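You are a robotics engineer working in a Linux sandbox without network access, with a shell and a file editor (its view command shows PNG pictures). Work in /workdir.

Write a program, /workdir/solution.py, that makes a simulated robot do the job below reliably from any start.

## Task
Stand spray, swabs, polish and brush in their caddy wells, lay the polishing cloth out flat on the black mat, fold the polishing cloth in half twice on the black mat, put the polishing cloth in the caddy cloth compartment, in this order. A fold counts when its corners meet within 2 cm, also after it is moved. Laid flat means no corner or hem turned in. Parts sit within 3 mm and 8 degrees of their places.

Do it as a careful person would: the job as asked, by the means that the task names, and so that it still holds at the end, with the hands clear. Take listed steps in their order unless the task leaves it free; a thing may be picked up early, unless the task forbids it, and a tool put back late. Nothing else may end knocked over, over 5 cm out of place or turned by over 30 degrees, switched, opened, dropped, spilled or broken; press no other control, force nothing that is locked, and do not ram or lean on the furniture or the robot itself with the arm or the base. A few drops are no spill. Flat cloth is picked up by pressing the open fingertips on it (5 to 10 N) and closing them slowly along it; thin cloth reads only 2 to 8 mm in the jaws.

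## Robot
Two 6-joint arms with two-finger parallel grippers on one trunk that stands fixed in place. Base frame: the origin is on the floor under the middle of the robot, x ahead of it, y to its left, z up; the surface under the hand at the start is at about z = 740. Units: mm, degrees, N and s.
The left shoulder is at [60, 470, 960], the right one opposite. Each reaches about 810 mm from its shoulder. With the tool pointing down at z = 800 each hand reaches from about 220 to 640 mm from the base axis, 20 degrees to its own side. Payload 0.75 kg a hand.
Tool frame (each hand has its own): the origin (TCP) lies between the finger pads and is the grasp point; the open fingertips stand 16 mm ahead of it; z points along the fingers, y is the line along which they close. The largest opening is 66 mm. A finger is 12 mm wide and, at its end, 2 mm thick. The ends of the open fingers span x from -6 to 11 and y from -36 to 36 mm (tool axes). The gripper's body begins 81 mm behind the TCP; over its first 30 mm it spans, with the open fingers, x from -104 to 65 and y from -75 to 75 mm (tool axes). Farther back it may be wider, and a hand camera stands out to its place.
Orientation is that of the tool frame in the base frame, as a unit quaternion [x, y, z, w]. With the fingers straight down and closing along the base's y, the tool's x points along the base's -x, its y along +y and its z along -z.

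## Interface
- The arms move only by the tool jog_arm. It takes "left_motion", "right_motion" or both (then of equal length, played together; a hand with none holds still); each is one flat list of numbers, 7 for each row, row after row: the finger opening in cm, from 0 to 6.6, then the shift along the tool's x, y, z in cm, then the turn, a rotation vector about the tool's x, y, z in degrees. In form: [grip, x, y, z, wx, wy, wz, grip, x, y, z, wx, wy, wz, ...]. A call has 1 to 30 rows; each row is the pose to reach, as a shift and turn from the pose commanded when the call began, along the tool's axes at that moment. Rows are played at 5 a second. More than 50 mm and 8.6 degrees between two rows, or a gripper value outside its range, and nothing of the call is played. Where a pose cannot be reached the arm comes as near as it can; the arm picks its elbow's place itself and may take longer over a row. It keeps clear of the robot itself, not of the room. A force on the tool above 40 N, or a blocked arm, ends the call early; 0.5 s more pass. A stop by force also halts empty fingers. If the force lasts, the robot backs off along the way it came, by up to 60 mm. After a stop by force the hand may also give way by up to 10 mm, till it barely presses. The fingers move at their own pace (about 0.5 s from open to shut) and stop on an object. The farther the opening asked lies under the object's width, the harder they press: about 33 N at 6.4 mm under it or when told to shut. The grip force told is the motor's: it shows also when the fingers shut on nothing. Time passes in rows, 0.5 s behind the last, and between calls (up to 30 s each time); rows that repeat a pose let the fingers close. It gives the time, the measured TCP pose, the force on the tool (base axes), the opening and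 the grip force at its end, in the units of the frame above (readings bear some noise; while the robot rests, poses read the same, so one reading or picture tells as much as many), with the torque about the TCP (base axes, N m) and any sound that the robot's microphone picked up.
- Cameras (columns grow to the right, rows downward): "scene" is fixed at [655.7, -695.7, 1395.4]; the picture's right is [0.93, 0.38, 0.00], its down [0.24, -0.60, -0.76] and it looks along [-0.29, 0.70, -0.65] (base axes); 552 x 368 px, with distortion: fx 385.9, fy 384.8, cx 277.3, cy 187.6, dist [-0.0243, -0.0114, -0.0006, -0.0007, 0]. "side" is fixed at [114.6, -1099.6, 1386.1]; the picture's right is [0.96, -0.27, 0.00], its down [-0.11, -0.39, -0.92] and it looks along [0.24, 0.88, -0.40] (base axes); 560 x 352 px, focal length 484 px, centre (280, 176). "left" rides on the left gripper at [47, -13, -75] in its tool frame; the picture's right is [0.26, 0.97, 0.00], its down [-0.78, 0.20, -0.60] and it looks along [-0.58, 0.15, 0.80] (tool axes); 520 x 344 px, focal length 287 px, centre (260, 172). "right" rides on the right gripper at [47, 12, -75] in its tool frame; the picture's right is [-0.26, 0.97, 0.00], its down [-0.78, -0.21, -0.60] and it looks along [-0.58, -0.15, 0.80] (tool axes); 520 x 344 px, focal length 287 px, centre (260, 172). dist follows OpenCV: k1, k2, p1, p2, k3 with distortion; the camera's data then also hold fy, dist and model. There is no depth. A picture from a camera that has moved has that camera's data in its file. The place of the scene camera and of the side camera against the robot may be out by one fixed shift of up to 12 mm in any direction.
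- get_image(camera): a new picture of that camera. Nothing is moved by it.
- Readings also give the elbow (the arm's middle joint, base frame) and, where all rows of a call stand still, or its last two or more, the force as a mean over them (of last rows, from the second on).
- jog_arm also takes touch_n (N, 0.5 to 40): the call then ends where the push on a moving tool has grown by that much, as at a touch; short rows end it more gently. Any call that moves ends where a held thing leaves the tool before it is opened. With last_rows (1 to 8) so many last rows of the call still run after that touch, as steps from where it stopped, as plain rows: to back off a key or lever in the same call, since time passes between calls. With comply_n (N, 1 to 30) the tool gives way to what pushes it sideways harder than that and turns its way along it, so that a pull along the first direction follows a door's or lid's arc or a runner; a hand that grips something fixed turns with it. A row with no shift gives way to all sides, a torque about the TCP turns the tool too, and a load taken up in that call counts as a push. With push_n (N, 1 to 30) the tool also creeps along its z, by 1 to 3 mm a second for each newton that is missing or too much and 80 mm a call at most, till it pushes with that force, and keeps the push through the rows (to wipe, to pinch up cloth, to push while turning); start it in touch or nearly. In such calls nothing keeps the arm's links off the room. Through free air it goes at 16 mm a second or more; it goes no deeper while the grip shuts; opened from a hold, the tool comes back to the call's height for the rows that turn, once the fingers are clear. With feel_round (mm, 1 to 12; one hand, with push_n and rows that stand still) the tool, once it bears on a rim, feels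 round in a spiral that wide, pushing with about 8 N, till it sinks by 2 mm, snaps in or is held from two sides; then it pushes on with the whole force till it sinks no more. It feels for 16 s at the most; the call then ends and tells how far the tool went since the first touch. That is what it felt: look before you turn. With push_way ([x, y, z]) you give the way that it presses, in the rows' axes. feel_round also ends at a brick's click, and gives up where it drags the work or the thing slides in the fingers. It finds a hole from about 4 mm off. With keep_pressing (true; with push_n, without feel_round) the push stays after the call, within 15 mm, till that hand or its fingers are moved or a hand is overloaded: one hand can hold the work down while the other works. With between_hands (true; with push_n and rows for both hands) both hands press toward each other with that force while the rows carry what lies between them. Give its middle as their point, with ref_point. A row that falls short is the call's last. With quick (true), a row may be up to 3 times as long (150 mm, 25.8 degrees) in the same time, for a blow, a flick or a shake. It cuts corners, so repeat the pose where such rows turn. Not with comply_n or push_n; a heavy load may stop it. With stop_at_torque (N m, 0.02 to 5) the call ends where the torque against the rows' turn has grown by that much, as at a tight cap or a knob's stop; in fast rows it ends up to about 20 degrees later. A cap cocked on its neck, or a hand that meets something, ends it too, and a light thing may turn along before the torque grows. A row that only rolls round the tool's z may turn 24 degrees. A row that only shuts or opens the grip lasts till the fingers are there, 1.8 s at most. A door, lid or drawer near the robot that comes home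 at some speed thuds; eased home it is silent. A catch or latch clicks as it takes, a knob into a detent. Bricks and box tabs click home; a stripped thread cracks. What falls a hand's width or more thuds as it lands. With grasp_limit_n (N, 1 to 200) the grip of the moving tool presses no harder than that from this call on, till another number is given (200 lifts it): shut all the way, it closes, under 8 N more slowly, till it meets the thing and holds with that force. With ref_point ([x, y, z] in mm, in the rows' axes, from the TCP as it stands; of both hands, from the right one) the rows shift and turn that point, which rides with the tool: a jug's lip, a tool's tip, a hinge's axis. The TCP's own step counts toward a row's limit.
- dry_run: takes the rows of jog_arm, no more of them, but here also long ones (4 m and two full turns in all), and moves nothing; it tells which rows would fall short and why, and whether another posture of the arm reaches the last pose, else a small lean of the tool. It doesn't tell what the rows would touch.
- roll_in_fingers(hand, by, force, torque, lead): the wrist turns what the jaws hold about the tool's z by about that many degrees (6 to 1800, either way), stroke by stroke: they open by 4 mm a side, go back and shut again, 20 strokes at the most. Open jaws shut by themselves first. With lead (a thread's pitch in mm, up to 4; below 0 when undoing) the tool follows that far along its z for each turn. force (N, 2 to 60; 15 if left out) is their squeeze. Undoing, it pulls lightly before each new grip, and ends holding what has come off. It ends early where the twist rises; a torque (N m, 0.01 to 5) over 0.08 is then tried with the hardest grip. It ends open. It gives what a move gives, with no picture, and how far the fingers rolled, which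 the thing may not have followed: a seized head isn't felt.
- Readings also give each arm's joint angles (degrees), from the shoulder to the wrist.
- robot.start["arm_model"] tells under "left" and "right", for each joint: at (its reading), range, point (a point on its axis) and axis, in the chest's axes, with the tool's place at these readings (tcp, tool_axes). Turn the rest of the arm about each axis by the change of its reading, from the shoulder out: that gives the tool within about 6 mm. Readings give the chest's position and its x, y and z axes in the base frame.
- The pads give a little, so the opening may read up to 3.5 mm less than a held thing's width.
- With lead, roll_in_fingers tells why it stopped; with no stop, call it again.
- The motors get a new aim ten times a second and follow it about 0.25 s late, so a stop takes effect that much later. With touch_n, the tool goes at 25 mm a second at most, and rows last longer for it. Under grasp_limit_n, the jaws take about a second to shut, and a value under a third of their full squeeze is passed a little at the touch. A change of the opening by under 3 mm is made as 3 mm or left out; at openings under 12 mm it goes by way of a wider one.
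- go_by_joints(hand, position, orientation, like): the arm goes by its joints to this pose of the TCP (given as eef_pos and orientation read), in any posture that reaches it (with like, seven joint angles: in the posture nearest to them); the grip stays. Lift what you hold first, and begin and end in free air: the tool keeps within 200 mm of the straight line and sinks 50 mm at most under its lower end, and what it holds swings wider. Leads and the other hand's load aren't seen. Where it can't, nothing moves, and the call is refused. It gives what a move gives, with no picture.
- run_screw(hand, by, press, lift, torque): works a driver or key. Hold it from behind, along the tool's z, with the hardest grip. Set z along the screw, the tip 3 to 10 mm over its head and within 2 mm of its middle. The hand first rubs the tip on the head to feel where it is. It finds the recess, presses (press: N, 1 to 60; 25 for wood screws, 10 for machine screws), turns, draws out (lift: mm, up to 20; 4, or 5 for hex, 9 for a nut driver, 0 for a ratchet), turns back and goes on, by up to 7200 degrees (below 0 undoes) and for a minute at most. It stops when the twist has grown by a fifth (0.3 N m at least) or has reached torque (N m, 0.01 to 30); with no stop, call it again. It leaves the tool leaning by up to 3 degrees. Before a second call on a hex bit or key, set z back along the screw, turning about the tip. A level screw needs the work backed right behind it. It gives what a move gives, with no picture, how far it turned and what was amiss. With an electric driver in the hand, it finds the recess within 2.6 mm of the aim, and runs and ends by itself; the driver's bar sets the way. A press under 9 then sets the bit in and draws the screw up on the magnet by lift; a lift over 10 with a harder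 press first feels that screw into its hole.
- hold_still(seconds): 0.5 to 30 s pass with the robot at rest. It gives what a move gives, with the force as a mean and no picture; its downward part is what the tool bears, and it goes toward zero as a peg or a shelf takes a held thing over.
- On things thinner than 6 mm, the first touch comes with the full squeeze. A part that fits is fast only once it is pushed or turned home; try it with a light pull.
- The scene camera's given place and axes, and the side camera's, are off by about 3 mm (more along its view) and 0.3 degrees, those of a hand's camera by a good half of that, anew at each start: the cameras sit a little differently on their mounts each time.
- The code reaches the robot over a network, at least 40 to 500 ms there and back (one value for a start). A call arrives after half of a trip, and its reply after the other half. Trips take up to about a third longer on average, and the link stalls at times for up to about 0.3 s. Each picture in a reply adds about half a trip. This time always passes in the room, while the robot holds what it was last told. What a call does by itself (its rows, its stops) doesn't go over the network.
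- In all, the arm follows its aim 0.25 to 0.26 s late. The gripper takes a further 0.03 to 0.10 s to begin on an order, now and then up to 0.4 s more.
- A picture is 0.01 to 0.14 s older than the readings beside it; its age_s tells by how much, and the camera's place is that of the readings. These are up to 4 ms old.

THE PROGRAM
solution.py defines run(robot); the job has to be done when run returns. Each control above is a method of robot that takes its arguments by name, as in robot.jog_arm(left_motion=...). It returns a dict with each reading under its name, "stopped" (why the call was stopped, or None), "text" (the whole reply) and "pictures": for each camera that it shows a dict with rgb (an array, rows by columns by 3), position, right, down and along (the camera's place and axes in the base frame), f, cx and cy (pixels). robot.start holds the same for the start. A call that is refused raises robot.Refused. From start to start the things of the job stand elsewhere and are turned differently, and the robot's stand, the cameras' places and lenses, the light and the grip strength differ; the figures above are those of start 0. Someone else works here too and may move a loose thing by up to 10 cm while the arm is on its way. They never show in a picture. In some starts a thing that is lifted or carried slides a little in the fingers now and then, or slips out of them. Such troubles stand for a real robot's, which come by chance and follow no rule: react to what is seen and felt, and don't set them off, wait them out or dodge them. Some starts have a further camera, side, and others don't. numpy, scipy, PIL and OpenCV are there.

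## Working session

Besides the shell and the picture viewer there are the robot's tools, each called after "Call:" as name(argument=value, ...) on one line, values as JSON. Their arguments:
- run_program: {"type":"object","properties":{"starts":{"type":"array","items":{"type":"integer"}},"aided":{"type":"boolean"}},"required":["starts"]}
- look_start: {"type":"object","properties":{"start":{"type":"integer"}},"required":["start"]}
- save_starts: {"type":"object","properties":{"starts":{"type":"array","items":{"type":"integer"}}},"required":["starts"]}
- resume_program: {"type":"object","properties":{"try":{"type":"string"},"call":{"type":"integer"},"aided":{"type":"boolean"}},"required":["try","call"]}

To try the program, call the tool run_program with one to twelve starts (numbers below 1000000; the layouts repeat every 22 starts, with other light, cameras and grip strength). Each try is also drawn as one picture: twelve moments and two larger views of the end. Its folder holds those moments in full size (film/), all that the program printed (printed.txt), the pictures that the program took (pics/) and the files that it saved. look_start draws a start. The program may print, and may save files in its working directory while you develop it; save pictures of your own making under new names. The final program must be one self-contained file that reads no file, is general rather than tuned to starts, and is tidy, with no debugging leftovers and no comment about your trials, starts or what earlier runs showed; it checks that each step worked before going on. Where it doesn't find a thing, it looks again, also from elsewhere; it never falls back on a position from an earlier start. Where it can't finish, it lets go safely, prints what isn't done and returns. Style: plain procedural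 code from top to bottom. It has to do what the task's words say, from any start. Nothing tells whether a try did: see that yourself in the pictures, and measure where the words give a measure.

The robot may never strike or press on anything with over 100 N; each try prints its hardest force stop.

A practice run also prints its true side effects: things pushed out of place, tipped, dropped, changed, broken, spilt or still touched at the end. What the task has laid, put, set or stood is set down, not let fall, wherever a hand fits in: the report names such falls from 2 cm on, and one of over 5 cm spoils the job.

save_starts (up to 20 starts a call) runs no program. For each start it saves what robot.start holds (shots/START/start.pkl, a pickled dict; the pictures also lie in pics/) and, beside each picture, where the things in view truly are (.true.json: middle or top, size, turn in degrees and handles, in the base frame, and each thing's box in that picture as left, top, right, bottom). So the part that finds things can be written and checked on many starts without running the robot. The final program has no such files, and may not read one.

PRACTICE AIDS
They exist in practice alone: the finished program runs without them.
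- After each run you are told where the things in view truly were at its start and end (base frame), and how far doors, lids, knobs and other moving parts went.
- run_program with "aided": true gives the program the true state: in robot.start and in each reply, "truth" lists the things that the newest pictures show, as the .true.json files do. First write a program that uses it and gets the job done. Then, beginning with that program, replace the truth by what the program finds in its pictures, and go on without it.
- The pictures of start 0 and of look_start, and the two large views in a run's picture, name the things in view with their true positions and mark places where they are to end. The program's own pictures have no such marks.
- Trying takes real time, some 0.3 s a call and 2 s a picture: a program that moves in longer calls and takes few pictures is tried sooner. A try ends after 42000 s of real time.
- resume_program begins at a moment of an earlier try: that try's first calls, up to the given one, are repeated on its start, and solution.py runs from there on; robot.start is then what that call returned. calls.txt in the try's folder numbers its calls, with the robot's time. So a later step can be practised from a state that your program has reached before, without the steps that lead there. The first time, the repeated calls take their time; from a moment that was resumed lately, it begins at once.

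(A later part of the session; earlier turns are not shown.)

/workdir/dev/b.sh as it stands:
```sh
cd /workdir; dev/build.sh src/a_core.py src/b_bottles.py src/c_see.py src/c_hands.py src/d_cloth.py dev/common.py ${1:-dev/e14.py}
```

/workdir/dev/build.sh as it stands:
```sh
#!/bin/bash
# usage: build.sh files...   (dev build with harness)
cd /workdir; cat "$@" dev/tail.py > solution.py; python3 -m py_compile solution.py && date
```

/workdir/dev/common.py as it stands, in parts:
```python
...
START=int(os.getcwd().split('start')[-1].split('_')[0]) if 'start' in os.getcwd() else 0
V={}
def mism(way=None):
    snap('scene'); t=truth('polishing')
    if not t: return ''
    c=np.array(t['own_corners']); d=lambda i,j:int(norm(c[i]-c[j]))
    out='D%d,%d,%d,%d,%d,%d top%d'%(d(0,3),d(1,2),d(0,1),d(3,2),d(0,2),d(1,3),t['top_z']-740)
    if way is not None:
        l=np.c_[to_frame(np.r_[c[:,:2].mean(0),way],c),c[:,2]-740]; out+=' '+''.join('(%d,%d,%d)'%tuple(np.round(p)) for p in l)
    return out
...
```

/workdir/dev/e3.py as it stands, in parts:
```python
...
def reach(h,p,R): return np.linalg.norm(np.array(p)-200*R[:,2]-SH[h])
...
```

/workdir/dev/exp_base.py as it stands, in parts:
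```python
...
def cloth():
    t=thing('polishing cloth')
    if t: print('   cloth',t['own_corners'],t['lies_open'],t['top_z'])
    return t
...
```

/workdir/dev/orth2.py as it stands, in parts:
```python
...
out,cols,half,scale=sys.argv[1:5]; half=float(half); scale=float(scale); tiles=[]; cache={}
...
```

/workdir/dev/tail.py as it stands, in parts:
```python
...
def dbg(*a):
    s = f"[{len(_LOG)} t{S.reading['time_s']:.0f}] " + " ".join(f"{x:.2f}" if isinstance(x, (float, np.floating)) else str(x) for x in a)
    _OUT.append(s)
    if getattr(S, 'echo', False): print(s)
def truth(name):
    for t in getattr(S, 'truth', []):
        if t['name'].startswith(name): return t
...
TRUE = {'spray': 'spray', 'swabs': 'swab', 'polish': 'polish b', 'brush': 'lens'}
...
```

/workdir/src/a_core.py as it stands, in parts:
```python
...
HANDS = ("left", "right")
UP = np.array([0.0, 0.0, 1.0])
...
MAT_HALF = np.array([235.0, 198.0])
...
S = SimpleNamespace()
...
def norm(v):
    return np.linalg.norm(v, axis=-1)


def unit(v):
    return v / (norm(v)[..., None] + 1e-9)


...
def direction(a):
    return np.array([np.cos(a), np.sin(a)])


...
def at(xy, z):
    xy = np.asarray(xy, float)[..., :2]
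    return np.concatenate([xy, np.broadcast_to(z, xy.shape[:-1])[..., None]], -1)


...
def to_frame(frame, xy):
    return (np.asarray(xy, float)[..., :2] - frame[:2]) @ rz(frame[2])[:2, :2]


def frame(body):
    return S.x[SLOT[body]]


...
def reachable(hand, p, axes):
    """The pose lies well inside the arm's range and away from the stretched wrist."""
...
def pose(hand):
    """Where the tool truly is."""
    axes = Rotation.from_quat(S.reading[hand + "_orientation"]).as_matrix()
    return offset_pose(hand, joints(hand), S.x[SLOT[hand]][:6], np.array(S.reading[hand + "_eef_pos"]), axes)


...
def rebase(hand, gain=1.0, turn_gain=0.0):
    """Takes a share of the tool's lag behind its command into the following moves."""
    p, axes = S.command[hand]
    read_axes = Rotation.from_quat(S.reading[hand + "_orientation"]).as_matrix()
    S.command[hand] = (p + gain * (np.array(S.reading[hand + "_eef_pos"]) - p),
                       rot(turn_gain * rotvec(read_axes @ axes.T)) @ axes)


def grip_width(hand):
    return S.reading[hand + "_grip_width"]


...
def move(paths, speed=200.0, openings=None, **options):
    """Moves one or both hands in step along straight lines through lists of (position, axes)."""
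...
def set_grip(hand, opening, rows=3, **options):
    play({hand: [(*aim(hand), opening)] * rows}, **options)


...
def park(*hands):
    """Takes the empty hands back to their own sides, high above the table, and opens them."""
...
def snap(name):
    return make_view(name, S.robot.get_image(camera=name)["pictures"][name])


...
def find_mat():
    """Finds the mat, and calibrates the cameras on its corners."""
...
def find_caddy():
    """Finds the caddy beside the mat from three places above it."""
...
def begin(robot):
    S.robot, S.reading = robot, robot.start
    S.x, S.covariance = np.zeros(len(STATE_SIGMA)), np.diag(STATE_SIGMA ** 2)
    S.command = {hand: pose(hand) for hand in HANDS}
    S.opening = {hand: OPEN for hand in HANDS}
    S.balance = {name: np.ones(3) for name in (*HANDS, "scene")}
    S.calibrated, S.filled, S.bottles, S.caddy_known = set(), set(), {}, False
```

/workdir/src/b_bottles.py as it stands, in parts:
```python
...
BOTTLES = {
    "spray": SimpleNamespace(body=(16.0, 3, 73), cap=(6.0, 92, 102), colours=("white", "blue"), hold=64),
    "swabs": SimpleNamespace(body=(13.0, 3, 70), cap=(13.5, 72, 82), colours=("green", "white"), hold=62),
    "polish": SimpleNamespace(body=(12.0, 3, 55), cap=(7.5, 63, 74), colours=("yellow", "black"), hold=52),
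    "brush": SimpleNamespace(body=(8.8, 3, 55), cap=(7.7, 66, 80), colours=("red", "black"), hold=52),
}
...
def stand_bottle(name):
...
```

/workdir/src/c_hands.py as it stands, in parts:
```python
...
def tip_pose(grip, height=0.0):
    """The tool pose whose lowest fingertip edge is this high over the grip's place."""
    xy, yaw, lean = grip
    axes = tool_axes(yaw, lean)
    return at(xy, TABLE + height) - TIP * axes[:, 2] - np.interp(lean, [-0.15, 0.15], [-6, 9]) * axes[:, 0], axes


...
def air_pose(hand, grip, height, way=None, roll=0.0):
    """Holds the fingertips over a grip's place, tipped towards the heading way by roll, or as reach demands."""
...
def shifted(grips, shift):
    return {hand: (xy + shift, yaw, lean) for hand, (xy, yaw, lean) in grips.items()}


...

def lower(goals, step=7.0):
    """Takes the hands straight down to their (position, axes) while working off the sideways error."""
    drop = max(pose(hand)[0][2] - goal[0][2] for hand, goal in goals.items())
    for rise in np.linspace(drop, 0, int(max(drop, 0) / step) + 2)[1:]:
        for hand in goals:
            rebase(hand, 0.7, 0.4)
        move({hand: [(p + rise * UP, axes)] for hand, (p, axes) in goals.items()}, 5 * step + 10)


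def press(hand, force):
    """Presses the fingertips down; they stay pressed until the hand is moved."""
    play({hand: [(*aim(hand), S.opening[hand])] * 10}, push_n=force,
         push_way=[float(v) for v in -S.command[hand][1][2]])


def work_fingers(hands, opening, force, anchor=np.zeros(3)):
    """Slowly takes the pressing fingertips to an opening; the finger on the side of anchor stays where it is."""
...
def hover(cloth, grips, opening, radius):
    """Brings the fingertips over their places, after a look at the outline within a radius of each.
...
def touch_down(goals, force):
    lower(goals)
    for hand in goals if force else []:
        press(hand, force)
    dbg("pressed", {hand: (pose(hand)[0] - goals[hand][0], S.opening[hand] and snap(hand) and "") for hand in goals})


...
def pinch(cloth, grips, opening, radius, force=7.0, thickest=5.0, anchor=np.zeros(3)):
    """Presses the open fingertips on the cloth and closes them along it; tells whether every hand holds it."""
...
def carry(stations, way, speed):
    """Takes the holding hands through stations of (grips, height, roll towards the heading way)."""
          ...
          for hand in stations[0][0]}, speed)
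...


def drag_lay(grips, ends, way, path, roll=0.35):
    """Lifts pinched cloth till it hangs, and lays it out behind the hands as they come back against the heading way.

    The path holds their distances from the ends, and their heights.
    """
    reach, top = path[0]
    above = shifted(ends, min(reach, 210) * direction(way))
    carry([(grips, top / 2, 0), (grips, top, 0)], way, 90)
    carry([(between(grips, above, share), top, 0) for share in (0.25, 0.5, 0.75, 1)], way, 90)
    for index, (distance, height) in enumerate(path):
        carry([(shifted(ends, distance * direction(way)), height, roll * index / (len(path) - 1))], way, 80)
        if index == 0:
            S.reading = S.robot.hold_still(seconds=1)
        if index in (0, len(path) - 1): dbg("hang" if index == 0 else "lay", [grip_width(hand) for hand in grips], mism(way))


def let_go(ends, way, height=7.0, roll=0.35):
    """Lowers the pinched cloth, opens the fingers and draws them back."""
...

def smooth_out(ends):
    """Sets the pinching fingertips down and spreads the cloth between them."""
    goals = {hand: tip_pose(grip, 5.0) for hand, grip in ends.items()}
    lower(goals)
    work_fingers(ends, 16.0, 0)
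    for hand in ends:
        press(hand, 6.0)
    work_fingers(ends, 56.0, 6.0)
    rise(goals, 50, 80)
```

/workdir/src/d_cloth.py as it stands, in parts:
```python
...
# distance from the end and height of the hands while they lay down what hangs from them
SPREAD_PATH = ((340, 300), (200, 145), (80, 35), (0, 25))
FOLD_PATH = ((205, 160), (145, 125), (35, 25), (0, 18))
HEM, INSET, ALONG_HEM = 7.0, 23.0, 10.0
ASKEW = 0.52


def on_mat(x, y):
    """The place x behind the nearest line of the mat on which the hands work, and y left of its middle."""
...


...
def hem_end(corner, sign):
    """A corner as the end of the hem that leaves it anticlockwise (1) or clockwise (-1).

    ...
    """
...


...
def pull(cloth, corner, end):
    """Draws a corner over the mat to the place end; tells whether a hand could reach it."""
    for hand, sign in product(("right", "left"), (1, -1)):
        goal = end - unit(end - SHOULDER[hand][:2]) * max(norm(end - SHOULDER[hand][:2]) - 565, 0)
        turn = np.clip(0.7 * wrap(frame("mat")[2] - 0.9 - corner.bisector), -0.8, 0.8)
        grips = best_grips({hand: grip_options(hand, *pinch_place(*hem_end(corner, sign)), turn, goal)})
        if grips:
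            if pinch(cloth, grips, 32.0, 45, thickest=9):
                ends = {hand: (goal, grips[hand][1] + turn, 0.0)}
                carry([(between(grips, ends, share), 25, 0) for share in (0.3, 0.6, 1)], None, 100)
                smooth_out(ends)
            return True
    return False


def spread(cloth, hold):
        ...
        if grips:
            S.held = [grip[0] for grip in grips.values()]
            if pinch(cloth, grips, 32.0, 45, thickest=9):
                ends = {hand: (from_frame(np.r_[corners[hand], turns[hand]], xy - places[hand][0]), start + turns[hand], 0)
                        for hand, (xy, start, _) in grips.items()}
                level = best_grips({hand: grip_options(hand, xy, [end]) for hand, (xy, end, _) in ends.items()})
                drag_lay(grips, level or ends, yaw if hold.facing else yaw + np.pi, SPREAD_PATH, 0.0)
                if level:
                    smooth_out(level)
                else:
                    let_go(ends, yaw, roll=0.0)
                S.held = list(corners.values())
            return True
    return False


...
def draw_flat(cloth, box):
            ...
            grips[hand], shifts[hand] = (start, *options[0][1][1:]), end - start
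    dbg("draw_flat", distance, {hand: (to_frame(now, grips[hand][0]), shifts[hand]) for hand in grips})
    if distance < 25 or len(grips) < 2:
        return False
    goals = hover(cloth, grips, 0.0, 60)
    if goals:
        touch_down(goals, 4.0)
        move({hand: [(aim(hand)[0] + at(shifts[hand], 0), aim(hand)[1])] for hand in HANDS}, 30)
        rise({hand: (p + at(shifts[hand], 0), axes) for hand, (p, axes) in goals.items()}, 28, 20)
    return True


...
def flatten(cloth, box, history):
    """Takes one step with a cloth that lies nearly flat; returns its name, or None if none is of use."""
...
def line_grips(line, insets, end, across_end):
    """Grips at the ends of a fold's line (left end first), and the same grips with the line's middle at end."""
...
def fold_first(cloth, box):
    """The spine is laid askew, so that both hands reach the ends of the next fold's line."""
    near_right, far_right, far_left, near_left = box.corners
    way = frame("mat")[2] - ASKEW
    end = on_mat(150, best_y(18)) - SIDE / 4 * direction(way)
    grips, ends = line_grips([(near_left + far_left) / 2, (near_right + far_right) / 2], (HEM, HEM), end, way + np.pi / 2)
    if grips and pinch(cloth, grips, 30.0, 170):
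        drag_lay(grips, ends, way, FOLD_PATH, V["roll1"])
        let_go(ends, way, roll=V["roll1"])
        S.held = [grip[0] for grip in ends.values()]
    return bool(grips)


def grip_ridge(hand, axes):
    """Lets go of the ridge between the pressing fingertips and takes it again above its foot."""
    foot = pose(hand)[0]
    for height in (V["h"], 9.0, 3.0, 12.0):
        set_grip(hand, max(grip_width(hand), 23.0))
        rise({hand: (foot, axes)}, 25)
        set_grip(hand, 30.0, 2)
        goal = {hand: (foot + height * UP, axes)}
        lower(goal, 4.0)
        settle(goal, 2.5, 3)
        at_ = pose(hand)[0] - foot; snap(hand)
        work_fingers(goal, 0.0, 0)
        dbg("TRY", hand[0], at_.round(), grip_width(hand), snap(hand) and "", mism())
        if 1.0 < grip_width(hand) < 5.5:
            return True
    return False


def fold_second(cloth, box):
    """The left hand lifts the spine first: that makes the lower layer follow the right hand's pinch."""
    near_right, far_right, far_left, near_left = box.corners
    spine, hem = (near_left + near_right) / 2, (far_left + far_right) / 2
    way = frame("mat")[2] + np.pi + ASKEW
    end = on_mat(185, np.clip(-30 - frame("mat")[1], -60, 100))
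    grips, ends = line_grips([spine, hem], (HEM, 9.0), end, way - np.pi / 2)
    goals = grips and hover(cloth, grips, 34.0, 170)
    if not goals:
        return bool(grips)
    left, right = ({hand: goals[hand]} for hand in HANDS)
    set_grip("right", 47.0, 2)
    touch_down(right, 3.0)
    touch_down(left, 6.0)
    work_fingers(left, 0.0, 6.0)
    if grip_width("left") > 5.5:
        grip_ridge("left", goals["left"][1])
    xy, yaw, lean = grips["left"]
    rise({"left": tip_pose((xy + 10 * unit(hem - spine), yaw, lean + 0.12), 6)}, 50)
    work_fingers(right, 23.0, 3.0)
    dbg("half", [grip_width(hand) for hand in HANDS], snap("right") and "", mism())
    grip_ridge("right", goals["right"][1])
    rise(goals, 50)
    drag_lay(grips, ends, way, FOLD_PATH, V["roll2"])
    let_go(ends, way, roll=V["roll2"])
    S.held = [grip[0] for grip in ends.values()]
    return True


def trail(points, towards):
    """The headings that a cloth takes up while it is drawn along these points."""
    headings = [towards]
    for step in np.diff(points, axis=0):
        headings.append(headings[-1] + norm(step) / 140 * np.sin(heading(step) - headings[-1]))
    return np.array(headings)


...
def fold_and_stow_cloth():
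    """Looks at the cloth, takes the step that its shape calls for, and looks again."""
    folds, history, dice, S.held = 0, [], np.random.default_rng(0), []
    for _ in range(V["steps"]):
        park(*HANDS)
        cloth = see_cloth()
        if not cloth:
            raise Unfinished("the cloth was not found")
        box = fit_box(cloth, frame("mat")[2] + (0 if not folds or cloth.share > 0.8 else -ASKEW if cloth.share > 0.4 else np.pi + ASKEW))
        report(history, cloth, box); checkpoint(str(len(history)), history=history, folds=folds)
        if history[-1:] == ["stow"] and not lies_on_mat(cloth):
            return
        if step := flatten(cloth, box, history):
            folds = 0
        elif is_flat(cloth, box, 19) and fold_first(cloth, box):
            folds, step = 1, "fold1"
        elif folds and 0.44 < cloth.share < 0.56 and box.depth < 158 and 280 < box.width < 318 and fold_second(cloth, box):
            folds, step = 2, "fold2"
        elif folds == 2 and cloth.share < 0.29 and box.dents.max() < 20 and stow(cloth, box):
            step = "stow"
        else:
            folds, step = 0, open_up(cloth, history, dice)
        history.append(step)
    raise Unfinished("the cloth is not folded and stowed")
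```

```bash
cd /workdir && cp src/d_cloth.py dev/bak_d_cloth_029.py && cp src/c_hands.py dev/bak_c_hands_029.py
python - <<'E'
s=open('src/c_hands.py').read()
s=s.replace('''def lower(goals, step=7.0):
    """Takes the hands straight down to their (position, axes) while working off the sideways error."""
    drop = max(pose(hand)[0][2] - goal[0][2] for hand, goal in goals.items())
    for rise in np.linspace(drop, 0, int(max(drop, 0) / step) + 2)[1:]:
        for hand in goals:
            rebase(hand, 0.7, 0.4)
        move({hand: [(p + rise * UP, axes)] for hand, (p, axes) in goals.items()}, 5 * step + 10)
''','''def lower(goals, slope=UP):
    """Takes the hands down a slope to their (position, axes) while working off the sideways error."""
    drop = max(pose(hand)[0][2] - goal[0][2] for hand, goal in goals.items())
    for height in np.linspace(drop, 0, int(max(drop, 0) / 7) + 2)[1:]:
        for hand in goals:
            rebase(hand, 0.7, 0.4)
        move({hand: [(p + height * slope, axes)] for hand, (p, axes) in goals.items()}, 45 * norm(slope))
''')
s=s[:s.index('def smooth_out')]+'''def smooth_out(ends, inward):
    """Sets a pinched hem down and spreads it out.

    The fingertips land moving towards the heading inward, so that the hem stays behind instead of turning under.
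    """
    inward = at(direction(inward), 0)
    goals = {hand: tip_pose(grip, 5.0) for hand, grip in shifted(ends, V["sweep"] * inward[:2]).items()}
    lower(goals, UP + V["sweep"] / 22 * inward)
    work_fingers(ends, 16.0, 0)
    for hand in ends:
        press(hand, 6.0)
    dbg("down", mism())
    work_fingers(ends, 56.0, 6.0, V["anchor"] * inward)
    rise({hand: (p - 20 * V["anchor"] * inward, axes) for hand, (p, axes) in goals.items()}, 50, 80)
'''
open('src/c_hands.py','w').write(s)
s=open('src/d_cloth.py').read()
s=s.replace("SPREAD_PATH = ((340, 300), (200, 145), (80, 35), (0, 25))","SPREAD_PATH = ((360, 285), (265, 230), (75, 45), (0, 28))")
s=s.replace("HEM, INSET, ALONG_HEM = 7.0, 23.0, 10.0","HEM, INSET, ALONG_HEM = 7.0, 24.0, 10.0")
s=s.replace("pinch(cloth, grips, 32.0, 45, thickest=9)","pinch(cloth, grips, 35.0, 45, thickest=9)")
s=s.replace("                smooth_out(ends)\n","                smooth_out(ends, hem_end(corner, sign)[2] + turn)\n")
s=s.replace("smooth_out(level)","smooth_out(level, yaw if hold.facing else yaw + np.pi)")
s=s.replace('''    near_right, far_right, far_left, near_left = box.corners
    way = frame("mat")[2] - ASKEW
''','''    near_right, far_right, far_left, near_left = box.corners
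    way = frame("mat")[2] - ASKEW
    creased = np.sign(np.mean([(xy - cloth.middle) @ direction(box.yaw) for xy in S.held] or [0]))
    line = [(near + far) / 2 + (UPPER_LEAD + creased * 0.35 * np.clip(300 - side, 0, 16)) * unit(far - near)
            for near, far, side in ((near_left, far_left, box.sides[2]), (near_right, far_right, box.sides[0]))]
    dbg("line", creased, box.sides)
''')
s=s.replace("line_grips([(near_left + far_left) / 2, (near_right + far_right) / 2], (HEM, HEM), end, way + np.pi / 2)","line_grips(line, (HEM, HEM), end, way + np.pi / 2)")
s=s.replace("pinch(cloth, grips, 30.0, 170)","pinch(cloth, grips, 34.0, 170)")
s=s.replace("ASKEW = 0.52\n","ASKEW = 0.52\nUPPER_LEAD = 6.0\n")
a=s.index("def grip_ridge"); b=s.index("def trail")
s=s[:a]+'''def fold_second(cloth, box):
    """The left hand lifts the spine first: that makes the lower layer follow the right hand's pinch."""
    near_right, far_right, far_left, near_left = box.corners
    spine, hem = ((a + b) / 2 + UPPER_LEAD * unit(b - a) for a, b in ((near_left, near_right), (far_left, far_right)))
    way = frame("mat")[2] + np.pi + ASKEW
    end = on_mat(185, np.clip(-30 - frame("mat")[1], -60, 100))
    grips, ends = line_grips([spine, hem], (HEM, V["inset"]), end, way - np.pi / 2)
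    if not grips:
        return False
    if V["two"] == "lift":
        goals = hover(cloth, grips, 34.0, 170)
        if not goals:
            return True
        left, right = ({hand: goals[hand]} for hand in HANDS)
        set_grip("right", 58.0, 2)
        touch_down(right, 3.0)
        touch_down(left, 6.0)
        work_fingers(left, 0.0, 6.0)
        xy, yaw, lean = grips["left"]
        rise({"left": tip_pose((xy + 10 * unit(hem - spine), yaw, lean + 0.12), 6)}, 50)
        work_fingers(right, 0.0, 3.0)
        dbg("shut", [grip_width(hand) for hand in HANDS])
        rise(goals, 50)
    else:
        pinch(cloth, grips, V["two"], 170, 5.0, 12)
    dbg("half", [grip_width(hand) for hand in HANDS], snap("right") and "", mism())
    drag_lay(grips, ends, way, FOLD_PATH, V["roll2"])
    let_go(ends, way, roll=V["roll2"])
    S.held = [grip[0] for grip in ends.values()]
    return True


'''+s[b:]
s=s.replace('''        rise({hand: (p + at(shifts[hand], 0), axes) for hand, (p, axes) in goals.items()}, 28, 20)
''','''        rise({hand: (p + at(shifts[hand], 0), axes) for hand, (p, axes) in goals.items()}, 28, 20)
        S.held = [xy + distance * away for xy in S.held]
''')
s=s.replace('''        if step := flatten(cloth, box, history):
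''','''        if V.get("stop") and V["stop"](history, cloth, box):
            return
        if step := flatten(cloth, box, history):
''')
open('src/d_cloth.py','w').write(s)
E
grep -n "lower(" src/*.py
cat > dev/e14.py <<'E'
STARTS=[1,2,3,4,6,7,8,9,10,11,13,17]
def variant(k):
    V.update(steps=9,taut=12,roll1=0.6,roll2=0.5,two=["lift",58.0,34.0,58.0,"lift",58.0,34.0,58.0,"lift",58.0,34.0,"lift"][k],inset=11.0,sweep=14,anchor=k%2)
    V['stop']=lambda h,c,b: h[-1:]==['fold2'] and not (c.share<0.29 and b.dents.max()<20)
    dbg('variant',{k:V[k] for k in ('two','anchor')})
def run(robot):
    begin(robot); variant(STARTS.index(START))
    park(*HANDS); find_mat(); find_caddy(); snap('scene')
    near={n:truth(TRUE[n]) and (np.abs(to_frame(frame('mat'),truth(TRUE[n])['centre']))<MAT_HALF+45).all() for n in BOTTLES}
    for n in BOTTLES:
        if near[n]: stand_bottle(n)
    fold_and_stow_cloth()
E
dev/b.sh; cat dev/t_mock.py
```

```text
src/c_hands.py:90:def lower(goals, slope=UP):
src/c_hands.py:133:    lower(goals)
src/c_hands.py:193:    lower(goals)
src/c_hands.py:206:    lower(goals, UP + V["sweep"] / 22 * inward)
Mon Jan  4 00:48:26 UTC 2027
"""offline check of the cloth stage: perfect arms, drawn pictures, scripted cloth"""
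exec(open('dev/mock.py').read())
import cv2,time,traceback
OUT={}
for s,n,lo,edge,*_ in pickle.load(open('view/corners.pkl','rb')): OUT.setdefault(int(s),[]).append(edge)
CAM={'left':([47,-13,-75],[0.26,0.97,0],[-0.78,0.2,-0.6],[-0.58,0.15,0.8]),'right':([47,12,-75],[-0.26,0.97,0],[-0.78,-0.21,-0.6],[-0.58,-0.15,0.8])}
for st in [int(a) for a in sys.argv[1:]] or [0,2,3,9,11,17,20]:
    os.getcwd=lambda:f'start{st}'
    G={}; exec(compile(open('/workdir/solution.py').read(),'sol','exec'),G); m,T=setup(G,st); S=G['S']; print('==',st); t0=time.time()
    W={'poly':OUT.get(st,OUT[0])[0]}
    def fm(): t=T['black mat']; S.x[30:33]=[*t['top'][:2],np.radians(t['yaw']+90)]; S.x[33:36]=[*G['from_frame'](S.x[30:33],(0,345)),S.x[32]]
    def get_image(camera):
        pic=dict(m.start['pictures'][camera])
        if camera in CAM:
            p,a=m.P[camera]; pic.update(position=p+a@CAM[camera][0],**{k:a@v for k,v in zip(('right','down','along'),CAM[camera][1:])})
        v=G['make_view'](camera,pic); im=np.full(pic['rgb'].shape,70,np.uint8); poly=W['poly']
        poly=np.concatenate([np.linspace(a,b,8) for a,b in zip(poly,np.roll(poly,-1,0))])
        cv2.fillPoly(im,[np.int32(G['project'](v,G['at'](poly,742)).clip(-5000,5000)*16)],(110,180,240),shift=4); pic['rgb']=im
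        return {'pictures':{camera:pic}}
    m.get_image=get_image
    def rect(xy,yaw,d,w): return G['from_frame'](np.r_[xy,yaw],[(0,-w/2),(d,-w/2),(d,w/2),(0,w/2)])
    def hook(name,after):
        f=G[name]
        def g(*a,**k):
            r=f(*a,**k); after(r,*a); return r
        G[name]=g
    def laid(r,grips,ends,way,path,*a):
        mid=np.mean([e[0] for e in ends.values()],0); L=path[0][0]
        print('   laid',L,{h:(np.round(g[0]),np.round(np.degrees(g[1:]))) for h,g in grips.items()})
        W['poly']=rect(mid-6*G['direction'](way),way,*(((272,296) if len(G['_OUT'])%2 else (286,296)) if L>300 else (149,149) if len(ends)==1 or np.linalg.norm(ends['left'][0]-ends['right'][0])<200 else (149,297)))
    hook('drag_lay',laid)
    hook('stow',lambda r,*a:(print('   stow',r,[o for o in G['_OUT'] if 'route' in o][-1][8:]),W.update(poly=rect(G['from_frame'](S.x[33:36],(-75,-40)),S.x[35],150,150))))
    hook('pull',lambda r,*a:r and (print('   pull'),W.update(poly=OUT.get(st,OUT[0])[1])))
    hook('draw_flat',lambda r,*a:r and (print('   draw',G['_OUT'][-4][-150:] if 0 else [o for o in G['_OUT'] if 'draw_flat' in o][-1].replace('array','')[10:]),W.update(poly=rect(G['on_mat'](25,15),S.x[32],297,297))))
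    G.update(calibrate=lambda v:v,find_mat=fm,tcloth=lambda:0,mism=lambda *a:'',find_caddy=lambda:0,stand_bottle=lambda n:0,checkpoint=lambda *a,**k:0)
    m.r['text']=''
    try: G['_run'](m)
    except Exception as e: print('  EXC',repr(e),[f.lineno for f in traceback.extract_tb(e.__traceback__)])
    print('   t',int(m.r['time_s']),'calls',m.n,'cpu',int(time.time()-t0)); open('view/mock.txt','w').write('\n'.join(G['_OUT']))
if os.environ.get('SHOW'):
    W['poly']=rect(G['on_mat'](25,15),S.x[32],297,297); cl=G['see_cloth'](); print(cl.share,len(cl.unseen),len(cl.views))
    cv2.imwrite('view/a.png',np.hstack([(v.rgb*(0.5+0.5*v.free[...,None]))[::2,::2,::-1] for v in cl.views[:4]]))
```

```bash
cd /workdir && sed -i 's|lower(goals, UP + V\["sweep"\] / 22 \* inward)|lower(goals, UP - V["sweep"] / 22 * inward)|' src/c_hands.py && dev/b.sh && python dev/t_mock.py 1 2 3 9 2>&1 | cut -c1-200 | head -50
```

```text
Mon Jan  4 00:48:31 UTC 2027
== 1
   pull
   laid 360 {'left': (array([311.,  28.]), array([-65.,   0.])), 'right': (array([ 456., -204.]), array([133.,   0.]))}
   draw raw_flat 64.88 {'left': (([-38. , 133.6]), ([64.8, -3.2])), 'right': (([ -14. , -133.6]), ([64.7, -6. ]))}
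   laid 205 {'left': (array([468.,  86.]), array([-94.,   0.])), 'right': (array([ 449., -197.]), array([86.,  0.]))}
   laid 205 {'left': (array([366., -14.]), array([-34.,  24.])), 'right': (array([475., -88.]), array([-34.,   0.]))}
   stow True  route [ -69.3 -262.6  -60.   -40.    63.    29. ] [29.7 40.4  5.2]
   t 309 calls 193 cpu 5
== 2
   pull
  call 52 ['left d600.0 q[-60  40   0  20  60  40]', 'left d620.0 q[-60  40   0   0  80  40]', 'left d640.0 q[-60  40   0   0  80  40]'] [1679, 1645, 1442, 1389, 1279, 1263, 232, 208]
  call 53 ['left d600.0 q[-60  60   0  20  60  40]', 'left d640.0 q[-60  60   0   0  60  40]', 'left d660.0 q[-60  60   0   0  80  40]'] [1679, 1645, 1442, 1389, 1279, 1263, 232, 208]
   laid 360 {'left': (array([354.,   7.]), array([-85.,   0.])), 'right': (array([ 433., -254.]), array([114.,   0.]))}
   draw raw_flat 64.93 {'left': (([-78. , 134.3]), ([64.8, -5.9])), 'right': (([ -14. , -134.3]), ([64.4, -7.4]))}
   laid 205 {'left': (array([475.,  37.]), array([-96.,  12.])), 'right': (array([ 446., -245.]), array([84.,  0.]))}
   laid 205 {'left': (array([370., -60.]), array([-36.,  24.])), 'right': (array([ 477., -137.]), array([-36.,   0.]))}
   stow True  route [ -69.4 -213.   -50.   -40.    63.    29. ] [29.7 36.3  5.9]
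   t 298 calls 185 cpu 5
== 3
   pull
   laid 360 {'left': (array([307.,  27.]), array([-62.,   0.])), 'right': (array([ 482., -174.]), array([143.,   0.]))}
   draw raw_flat 64.92 {'left': (([-14. , 134.2]), ([64.5,  6.4])), 'right': (([ -14. , -134.2]), ([64.8,  4.8]))}
   laid 205 {'left': (array([447., 122.]), array([-85.,   0.])), 'right': (array([ 472., -160.]), array([95.,  0.]))}
   laid 205 {'left': (array([364., -20.]), array([-25.,  24.])), 'right': (array([484., -75.]), array([-25.,   0.]))}
   stow True  route [ -69.8 -304.8  -70.   -40.    63.    29. ] [29.8 43.3  3.9]
   t 285 calls 177 cpu 4
== 9
   pull
   laid 360 {'left': (array([314.,  23.]), array([-76.,   0.])), 'right': (array([ 404., -235.]), array([115.,   0.]))}
   draw raw_flat 65.00 {'left': (([-30. , 134.4]), ([65.1, -2.8])), 'right': (([ -14. , -134.4]), ([64.7, -3.9]))}
   laid 205 {'left': (array([445.,  58.]), array([-93.,   0.])), 'right': (array([ 431., -224.]), array([87.,  0.]))}
   laid 205 {'left': (array([345., -44.]), array([-33.,  24.])), 'right': (array([ 456., -115.]), array([-33.,   0.]))}
   stow True  route [ -69.7 -235.9  -60.   -40.    63.    29. ] [29.8 39.5  4.8]
   t 297 calls 185 cpu 5
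```

```bash
cd /workdir && python - <<'E'
s=open('src/c_hands.py').read()
s=s.replace('''    for index, (distance, height) in enumerate(path):
        carry(''','''    for index, (distance, height) in enumerate(path):
        distance = next((d for d in range(distance, distance - 60, -10) if all(
            reachable(hand, *air_pose(hand, grip, height, way)) for hand, grip in shifted(ends, d * direction(way)).items())), distance)
        carry(''')
open('src/c_hands.py','w').write(s)
E
dev/b.sh && python dev/t_mock.py 2 2>&1 | cut -c1-200 | head
```

```text
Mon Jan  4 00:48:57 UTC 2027
== 2
   pull
   laid 360 {'left': (array([354.,   7.]), array([-85.,   0.])), 'right': (array([ 433., -254.]), array([114.,   0.]))}
   draw raw_flat 64.93 {'left': (([-78. , 134.3]), ([64.8, -5.9])), 'right': (([ -14. , -134.3]), ([64.4, -7.4]))}
   laid 205 {'left': (array([475.,  37.]), array([-96.,  12.])), 'right': (array([ 446., -245.]), array([84.,  0.]))}
   laid 205 {'left': (array([370., -60.]), array([-36.,  24.])), 'right': (array([ 477., -137.]), array([-36.,   0.]))}
   stow True  route [ -69.4 -213.   -50.   -40.    63.    29. ] [29.7 36.3  5.9]
   t 297 calls 185 cpu 5
```

Call:
run_program(starts=[1,2,3,4,6,7,8,9,10,11,13,17], aided=true)

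```text
start 1: the program ran to its end; ended at 526 s after 365 calls; force stops 0; side effects: none; picture: runs/030_start1/film.png
truly, at the start (base frame, mm): spray bottle middle [348.0, 228.0, 791.0], turned -140.0 degrees; swab tube middle [366.0, 93.0, 781.0], turned 29.0 degrees; polish bottle middle [323.0, 313.0, 777.0], turned 102.0 degrees; lens brush middle [309.0, 402.0, 780.0], turned -59.0 degrees; polishing cloth middle [595.0, -124.0, 753.0], its own corners [[610.0, -9.0, 741.0], [605.0, -108.0, 741.0], [635.0, -265.0, 741.0], [472.0, -119.0, 741.0]], 35% lying open; black mat top [494.0, -73.0, 740.0], turned -94.0 degrees; caddy cloth compartment top [515.0, 232.0, 744.0], turned -94.0 degrees; disc care caddy middle [517.0, 271.0, 753.0], turned -94.0 degrees
truly, at the end (base frame, mm): spray bottle middle [348.0, 228.0, 791.0], turned -140.0 degrees; swab tube middle [548.0, 369.0, 785.0], turned 75.0 degrees; polish bottle middle [323.0, 313.0, 777.0], turned 102.0 degrees; lens brush middle [309.0, 402.0, 780.0], turned -59.0 degrees; polishing cloth middle [393.0, -39.0, 748.0], its own corners [[380.0, -138.0, 741.0], [395.0, -149.0, 741.0], [308.0, -85.0, 741.0], [341.0, -36.0, 741.0]], 33% lying open; black mat top [494.0, -73.0, 740.0], turned -94.0 degrees; caddy cloth compartment top [515.0, 232.0, 744.0], turned -94.0 degrees; disc care caddy middle [517.0, 271.0, 753.0], turned -94.0 degrees

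start 2: the program ran to its end; ended at 431 s after 295 calls; force stops 0; side effects: none; picture: runs/030_start2/film.png
truly, at the start (base frame, mm): spray bottle middle [320.0, 141.0, 791.0], turned 13.0 degrees; swab tube middle [345.0, 429.0, 781.0], turned -164.0 degrees; polish bottle middle [362.0, 231.0, 777.0], turned -114.0 degrees; lens brush middle [348.0, 370.0, 780.0], turned -121.0 degrees; polishing cloth middle [557.0, -151.0, 754.0], its own corners [[552.0, -34.0, 741.0], [571.0, -123.0, 742.0], [655.0, -274.0, 741.0], [438.0, -162.0, 741.0]], 34% lying open; black mat top [496.0, -123.0, 740.0], turned -96.0 degrees; caddy cloth compartment top [527.0, 181.0, 744.0], turned -96.0 degrees; disc care caddy middle [531.0, 220.0, 753.0], turned -96.0 degrees
truly, at the end (base frame, mm): spray bottle middle [320.0, 141.0, 791.0], turned 13.0 degrees; swab tube middle [345.0, 429.0, 781.0], turned -164.0 degrees; polish bottle middle [362.0, 231.0, 777.0], turned -114.0 degrees; lens brush middle [348.0, 370.0, 780.0], turned -121.0 degrees; polishing cloth middle [434.0, -59.0, 744.0], its own corners [[385.0, -139.0, 741.0], [404.0, -156.0, 745.0], [404.0, -155.0, 741.0], [358.0, -131.0, 742.0]], 28% lying open; black mat top [496.0, -123.0, 740.0], turned -96.0 degrees; caddy cloth compartment top [526.0, 181.0, 744.0], turned -96.0 degrees; disc care caddy middle [530.0, 220.0, 753.0], turned -96.0 degrees

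start 3: the program ran to its end; ended at 546 s after 382 calls; force stops 0; side effects: none; picture: runs/030_start3/film.png
truly, at the start (base frame, mm): spray bottle middle [476.0, 131.0, 791.0], turned -110.0 degrees; swab tube middle [308.0, 480.0, 781.0], turned 131.0 degrees; polish bottle middle [293.0, 324.0, 777.0], turned -52.0 degrees; lens brush middle [290.0, 372.0, 780.0], turned -68.0 degrees; polishing cloth middle [533.0, -57.0, 752.0], its own corners [[483.0, 46.0, 741.0], [538.0, -20.0, 741.0], [672.0, -137.0, 741.0], [425.0, -104.0, 743.0]], 38% lying open; black mat top [498.0, -31.0, 740.0], turned -85.0 degrees; caddy cloth compartment top [474.0, 273.0, 744.0], turned -85.0 degrees; disc care caddy middle [471.0, 312.0, 753.0], turned -85.0 degrees
truly, at the end (base frame, mm): spray bottle middle [537.0, 417.0, 795.0], turned -67.0 degrees; swab tube middle [308.0, 480.0, 781.0], turned 131.0 degrees; polish bottle middle [293.0, 324.0, 777.0], turned -52.0 degrees; lens brush middle [290.0, 372.0, 780.0], turned -68.0 degrees; polishing cloth middle [404.0, -62.0, 747.0], its own corners [[403.0, -162.0, 742.0], [424.0, -169.0, 741.0], [308.0, -127.0, 742.0], [375.0, -84.0, 741.0]], 32% lying open; black mat top [498.0, -31.0, 740.0], turned -85.0 degrees; caddy cloth compartment top [474.0, 273.0, 744.0], turned -85.0 degrees; disc care caddy middle [471.0, 312.0, 753.0], turned -85.0 degrees

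start 4: the program ran to its end; ended at 439 s after 301 calls; force stops 0; side effects: none; picture: runs/030_start4/film.png
truly, at the start (base frame, mm): spray bottle middle [294.0, 294.0, 791.0], turned 152.0 degrees; swab tube middle [308.0, 6.0, 781.0], turned 15.0 degrees; polish bottle middle [260.0, 459.0, 777.0], turned 154.0 degrees; lens brush middle [265.0, 347.0, 780.0], turned -115.0 degrees; polishing cloth middle [503.0, -26.0, 754.0], its own corners [[482.0, 83.0, 741.0], [496.0, -14.0, 742.0], [603.0, -148.0, 741.0], [393.0, -39.0, 743.0]], 34% lying open; black mat top [486.0, -12.0, 740.0], turned -83.0 degrees; caddy cloth compartment top [449.0, 292.0, 744.0], turned -83.0 degrees; disc care caddy middle [444.0, 331.0, 753.0], turned -83.0 degrees
truly, at the end (base frame, mm): spray bottle middle [294.0, 294.0, 791.0], turned 152.0 degrees; swab tube middle [456.0, 432.0, 785.0], turned 84.0 degrees; polish bottle middle [260.0, 459.0, 777.0], turned 154.0 degrees; lens brush middle [265.0, 347.0, 780.0], turned -115.0 degrees; polishing cloth middle [399.0, -64.0, 746.0], its own corners [[413.0, -170.0, 742.0], [403.0, -164.0, 743.0], [325.0, -137.0, 741.0], [346.0, -90.0, 741.0]], 31% lying open; black mat top [486.0, -12.0, 740.0], turned -83.0 degrees; caddy cloth compartment top [449.0, 292.0, 744.0], turned -83.0 degrees; disc care caddy middle [444.0, 331.0, 753.0], turned -83.0 degrees

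start 6: the program ran to its end; ended at 667 s after 397 calls; force stops 0; side effects: none; picture: runs/030_start6/film.png
truly, at the start (base frame, mm): spray bottle middle [367.0, 272.0, 791.0], turned 123.0 degrees; swab tube middle [382.0, -24.0, 781.0], turned 102.0 degrees; polish bottle middle [323.0, 417.0, 777.0], turned 171.0 degrees; lens brush middle [326.0, 362.0, 780.0], turned -81.0 degrees; polishing cloth middle [568.0, -113.0, 754.0], its own corners [[542.0, -11.0, 741.0], [581.0, -83.0, 741.0], [677.0, -224.0, 741.0], [455.0, -142.0, 741.0]], 35% lying open; black mat top [498.0, -100.0, 740.0], turned -94.0 degrees; caddy cloth compartment top [517.0, 205.0, 744.0], turned -94.0 degrees; disc care caddy middle [519.0, 244.0, 753.0], turned -94.0 degrees
truly, at the end (base frame, mm): spray bottle middle [367.0, 272.0, 791.0], turned 123.0 degrees; swab tube middle [549.0, 343.0, 785.0], turned 154.0 degrees; polish bottle middle [323.0, 417.0, 777.0], turned 171.0 degrees; lens brush middle [326.0, 362.0, 780.0], turned -81.0 degrees; polishing cloth middle [539.0, 204.0, 750.0], its own corners [[463.0, 131.0, 746.0], [481.0, 138.0, 755.0], [481.0, 143.0, 752.0], [459.0, 134.0, 747.0]], 25% lying open; black mat top [498.0, -100.0, 740.0], turned -94.0 degrees; caddy cloth compartment top [516.0, 205.0, 744.0], turned -94.0 degrees; disc care caddy middle [518.0, 245.0, 753.0], turned -94.0 degrees

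start 7: the program ran to its end; ended at 560 s after 428 calls; force stops 0; side effects: none; picture: runs/030_start7/film.png
truly, at the start (base frame, mm): spray bottle middle [363.0, 90.0, 791.0], turned 99.0 degrees; swab tube middle [296.0, 154.0, 781.0], turned -126.0 degrees; polish bottle middle [328.0, 336.0, 777.0], turned 17.0 degrees; lens brush middle [328.0, 419.0, 780.0], turned -91.0 degrees; polishing cloth middle [528.0, -193.0, 753.0], its own corners [[525.0, -74.0, 741.0], [539.0, -170.0, 741.0], [633.0, -315.0, 741.0], [415.0, -202.0, 741.0]], 34% lying open; black mat top [487.0, -75.0, 740.0], turned -92.0 degrees; caddy cloth compartment top [498.0, 230.0, 744.0], turned -92.0 degrees; disc care caddy middle [500.0, 270.0, 753.0], turned -92.0 degrees
truly, at the end (base frame, mm): spray bottle middle [577.0, 366.0, 795.0], turned 147.0 degrees; swab tube middle [527.0, 368.0, 785.0], turned -76.0 degrees; polish bottle middle [328.0, 336.0, 777.0], turned 17.0 degrees; lens brush middle [328.0, 419.0, 780.0], turned -91.0 degrees; polishing cloth middle [526.0, 231.0, 749.0], its own corners [[463.0, 156.0, 746.0], [473.0, 149.0, 751.0], [462.0, 150.0, 746.0], [459.0, 160.0, 747.0]], 25% lying open; black mat top [487.0, -75.0, 740.0], turned -92.0 degrees; caddy cloth compartment top [499.0, 230.0, 744.0], turned -92.0 degrees; disc care caddy middle [500.0, 270.0, 753.0], turned -92.0 degrees

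start 8: the program ran to its end; ended at 483 s after 351 calls; force stops 0; side effects: none; picture: runs/030_start8/film.png
truly, at the start (base frame, mm): spray bottle middle [331.0, 79.0, 791.0], turned 134.0 degrees; swab tube middle [369.0, 365.0, 781.0], turned -70.0 degrees; polish bottle middle [374.0, 301.0, 777.0], turned 165.0 degrees; lens brush middle [312.0, 407.0, 780.0], turned -84.0 degrees; polishing cloth middle [509.0, -42.0, 755.0], its own corners [[483.0, 60.0, 743.0], [514.0, -13.0, 741.0], [611.0, -158.0, 741.0], [397.0, -59.0, 743.0]], 33% lying open; black mat top [491.0, -1.0, 740.0], turned -93.0 degrees; caddy cloth compartment top [509.0, 304.0, 744.0], turned -93.0 degrees; disc care caddy middle [512.0, 344.0, 753.0], turned -93.0 degrees
truly, at the end (base frame, mm): spray bottle middle [591.0, 439.0, 795.0], turned -173.0 degrees; swab tube middle [369.0, 365.0, 781.0], turned -70.0 degrees; polish bottle middle [374.0, 301.0, 777.0], turned 165.0 degrees; lens brush middle [312.0, 407.0, 780.0], turned -84.0 degrees; polishing cloth middle [410.0, -64.0, 744.0], its own corners [[375.0, -150.0, 742.0], [403.0, -166.0, 744.0], [401.0, -167.0, 741.0], [365.0, -150.0, 750.0]], 28% lying open; black mat top [491.0, -1.0, 740.0], turned -93.0 degrees; caddy cloth compartment top [509.0, 304.0, 744.0], turned -93.0 degrees; disc care caddy middle [512.0, 344.0, 753.0], turned -93.0 degrees

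start 9: the program ran to its end; ended at 575 s after 345 calls; force stops 0; side effects: none; picture: runs/030_start9/film.png
truly, at the start (base frame, mm): spray bottle middle [327.0, 120.0, 791.0], turned 142.0 degrees; swab tube middle [288.0, 260.0, 781.0], turned 54.0 degrees; polish bottle middle [360.0, 430.0, 777.0], turned 46.0 degrees; lens brush middle [336.0, 306.0, 780.0], turned -128.0 degrees; polishing cloth middle [576.0, -143.0, 752.0], its own corners [[578.0, -27.0, 741.0], [567.0, -126.0, 741.0], [633.0, -312.0, 741.0], [455.0, -129.0, 741.0]], 40% lying open; black mat top [474.0, -100.0, 740.0], turned -93.0 degrees; caddy cloth compartment top [488.0, 205.0, 744.0], turned -93.0 degrees; disc care caddy middle [490.0, 244.0, 753.0], turned -93.0 degrees
truly, at the end (base frame, mm): spray bottle middle [568.0, 340.0, 795.0], turned -169.0 degrees; swab tube middle [288.0, 260.0, 781.0], turned 54.0 degrees; polish bottle middle [360.0, 430.0, 777.0], turned 46.0 degrees; lens brush middle [336.0, 306.0, 780.0], turned -128.0 degrees; polishing cloth middle [510.0, 202.0, 749.0], its own corners [[449.0, 126.0, 745.0], [462.0, 119.0, 757.0], [448.0, 123.0, 746.0], [438.0, 135.0, 748.0]], 25% lying open; black mat top [474.0, -100.0, 740.0], turned -93.0 degrees; caddy cloth compartment top [488.0, 205.0, 744.0], turned -93.0 degrees; disc care caddy middle [490.0, 245.0, 753.0], turned -93.0 degrees

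start 10: the program ran to its end; ended at 524 s after 400 calls; force stops 0; side effects: none; picture: runs/030_start10/film.png
truly, at the start (base frame, mm): spray bottle middle [405.0, 45.0, 791.0], turned -75.0 degrees; swab tube middle [369.0, -42.0, 781.0], turned -133.0 degrees; polish bottle middle [325.0, 430.0, 777.0], turned -161.0 degrees; lens brush middle [437.0, 420.0, 780.0], turned -86.0 degrees; polishing cloth middle [497.0, -122.0, 755.0], its own corners [[472.0, -15.0, 741.0], [507.0, -93.0, 741.0], [601.0, -238.0, 741.0], [385.0, -130.0, 741.0]], 34% lying open; black mat top [438.0, -108.0, 740.0], turned -96.0 degrees; caddy cloth compartment top [471.0, 196.0, 744.0], turned -96.0 degrees; disc care caddy middle [475.0, 235.0, 753.0], turned -96.0 degrees
truly, at the end (base frame, mm): spray bottle middle [559.0, 324.0, 795.0], turned -16.0 degrees; swab tube middle [510.0, 331.0, 785.0], turned -82.0 degrees; polish bottle middle [325.0, 430.0, 777.0], turned -161.0 degrees; lens brush middle [437.0, 420.0, 780.0], turned -86.0 degrees; polishing cloth middle [390.0, -63.0, 745.0], its own corners [[356.0, -147.0, 741.0], [384.0, -167.0, 742.0], [386.0, -165.0, 741.0], [330.0, -146.0, 743.0]], 28% lying open; black mat top [438.0, -108.0, 740.0], turned -96.0 degrees; caddy cloth compartment top [466.0, 196.0, 744.0], turned -98.0 degrees; disc care caddy middle [472.0, 235.0, 753.0], turned -98.0 degrees

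start 11: the program ran to its end; ended at 426 s after 303 calls; force stops 0; side effects: none; picture: runs/030_start11/film.png
truly, at the start (base frame, mm): spray bottle middle [332.0, 174.0, 791.0], turned 32.0 degrees; swab tube middle [333.0, 430.0, 781.0], turned -113.0 degrees; polish bottle middle [333.0, 301.0, 777.0], turned -166.0 degrees; lens brush middle [298.0, 376.0, 780.0], turned -84.0 degrees; polishing cloth middle [520.0, -192.0, 753.0], its own corners [[526.0, -79.0, 741.0], [533.0, -176.0, 741.0], [573.0, -352.0, 741.0], [392.0, -190.0, 741.0]], 37% lying open; black mat top [471.0, -85.0, 740.0], turned -93.0 degrees; caddy cloth compartment top [489.0, 220.0, 744.0], turned -93.0 degrees; disc care caddy middle [492.0, 260.0, 753.0], turned -93.0 degrees
truly, at the end (base frame, mm): spray bottle middle [316.0, 185.0, 791.0], turned 31.0 degrees; swab tube middle [333.0, 430.0, 781.0], turned -113.0 degrees; polish bottle middle [333.0, 301.0, 777.0], turned -166.0 degrees; lens brush middle [298.0, 376.0, 780.0], turned -84.0 degrees; polishing cloth middle [396.0, -55.0, 744.0], its own corners [[354.0, -139.0, 743.0], [382.0, -155.0, 746.0], [381.0, -156.0, 744.0], [333.0, -133.0, 741.0]], 28% lying open; black mat top [471.0, -85.0, 740.0], turned -93.0 degrees; caddy cloth compartment top [489.0, 230.0, 744.0], turned -93.0 degrees; disc care caddy middle [491.0, 270.0, 753.0], turned -93.0 degrees

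start 13: the program ran to its end; ended at 453 s after 351 calls; force stops 0; side effects: none; picture: runs/030_start13/film.png
truly, at the start (base frame, mm): spray bottle middle [346.0, 42.0, 791.0], turned -160.0 degrees; swab tube middle [275.0, 399.0, 781.0], turned 40.0 degrees; polish bottle middle [273.0, 318.0, 777.0], turned -141.0 degrees; lens brush middle [314.0, 243.0, 780.0], turned -124.0 degrees; polishing cloth middle [583.0, -101.0, 754.0], its own corners [[564.0, 12.0, 741.0], [593.0, -72.0, 741.0], [689.0, -222.0, 741.0], [468.0, -112.0, 741.0]], 36% lying open; black mat top [480.0, -79.0, 740.0], turned -90.0 degrees; caddy cloth compartment top [482.0, 227.0, 744.0], turned -90.0 degrees; disc care caddy middle [482.0, 266.0, 753.0], turned -90.0 degrees
truly, at the end (base frame, mm): spray bottle middle [557.0, 365.0, 795.0], turned -105.0 degrees; swab tube middle [275.0, 399.0, 781.0], turned 40.0 degrees; polish bottle middle [273.0, 318.0, 777.0], turned -141.0 degrees; lens brush middle [314.0, 243.0, 780.0], turned -124.0 degrees; polishing cloth middle [400.0, -65.0, 744.0], its own corners [[371.0, -154.0, 741.0], [387.0, -165.0, 745.0], [386.0, -162.0, 743.0], [354.0, -154.0, 744.0]], 27% lying open; black mat top [480.0, -79.0, 740.0], turned -90.0 degrees; caddy cloth compartment top [482.0, 227.0, 744.0], turned -90.0 degrees; disc care caddy middle [482.0, 267.0, 753.0], turned -90.0 degrees

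start 17: the program ran to its end; ended at 458 s after 337 calls; force stops 0; side effects: none; picture: runs/030_start17/film.png
truly, at the start (base frame, mm): spray bottle middle [335.0, 394.0, 791.0], turned -92.0 degrees; swab tube middle [291.0, 144.0, 781.0], turned 20.0 degrees; polish bottle middle [377.0, 21.0, 777.0], turned -98.0 degrees; lens brush middle [301.0, 232.0, 780.0], turned -96.0 degrees; polishing cloth middle [498.0, -131.0, 754.0], its own corners [[500.0, -20.0, 741.0], [517.0, -117.0, 741.0], [577.0, -278.0, 741.0], [370.0, -124.0, 741.0]], 38% lying open; black mat top [475.0, -112.0, 740.0], turned -93.0 degrees; caddy cloth compartment top [493.0, 193.0, 744.0], turned -93.0 degrees; disc care caddy middle [496.0, 232.0, 753.0], turned -93.0 degrees
truly, at the end (base frame, mm): spray bottle middle [335.0, 394.0, 791.0], turned -92.0 degrees; swab tube middle [291.0, 144.0, 781.0], turned 20.0 degrees; polish bottle middle [479.0, 336.0, 781.0], turned -47.0 degrees; lens brush middle [301.0, 232.0, 780.0], turned -96.0 degrees; polishing cloth middle [400.0, -57.0, 745.0], its own corners [[374.0, -143.0, 741.0], [398.0, -158.0, 743.0], [361.0, -154.0, 742.0], [360.0, -151.0, 742.0]], 27% lying open; black mat top [475.0, -112.0, 740.0], turned -93.0 degrees; caddy cloth compartment top [496.0, 196.0, 744.0], turned -93.0 degrees; disc care caddy middle [497.0, 235.0, 753.0], turned -93.0 degrees
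```

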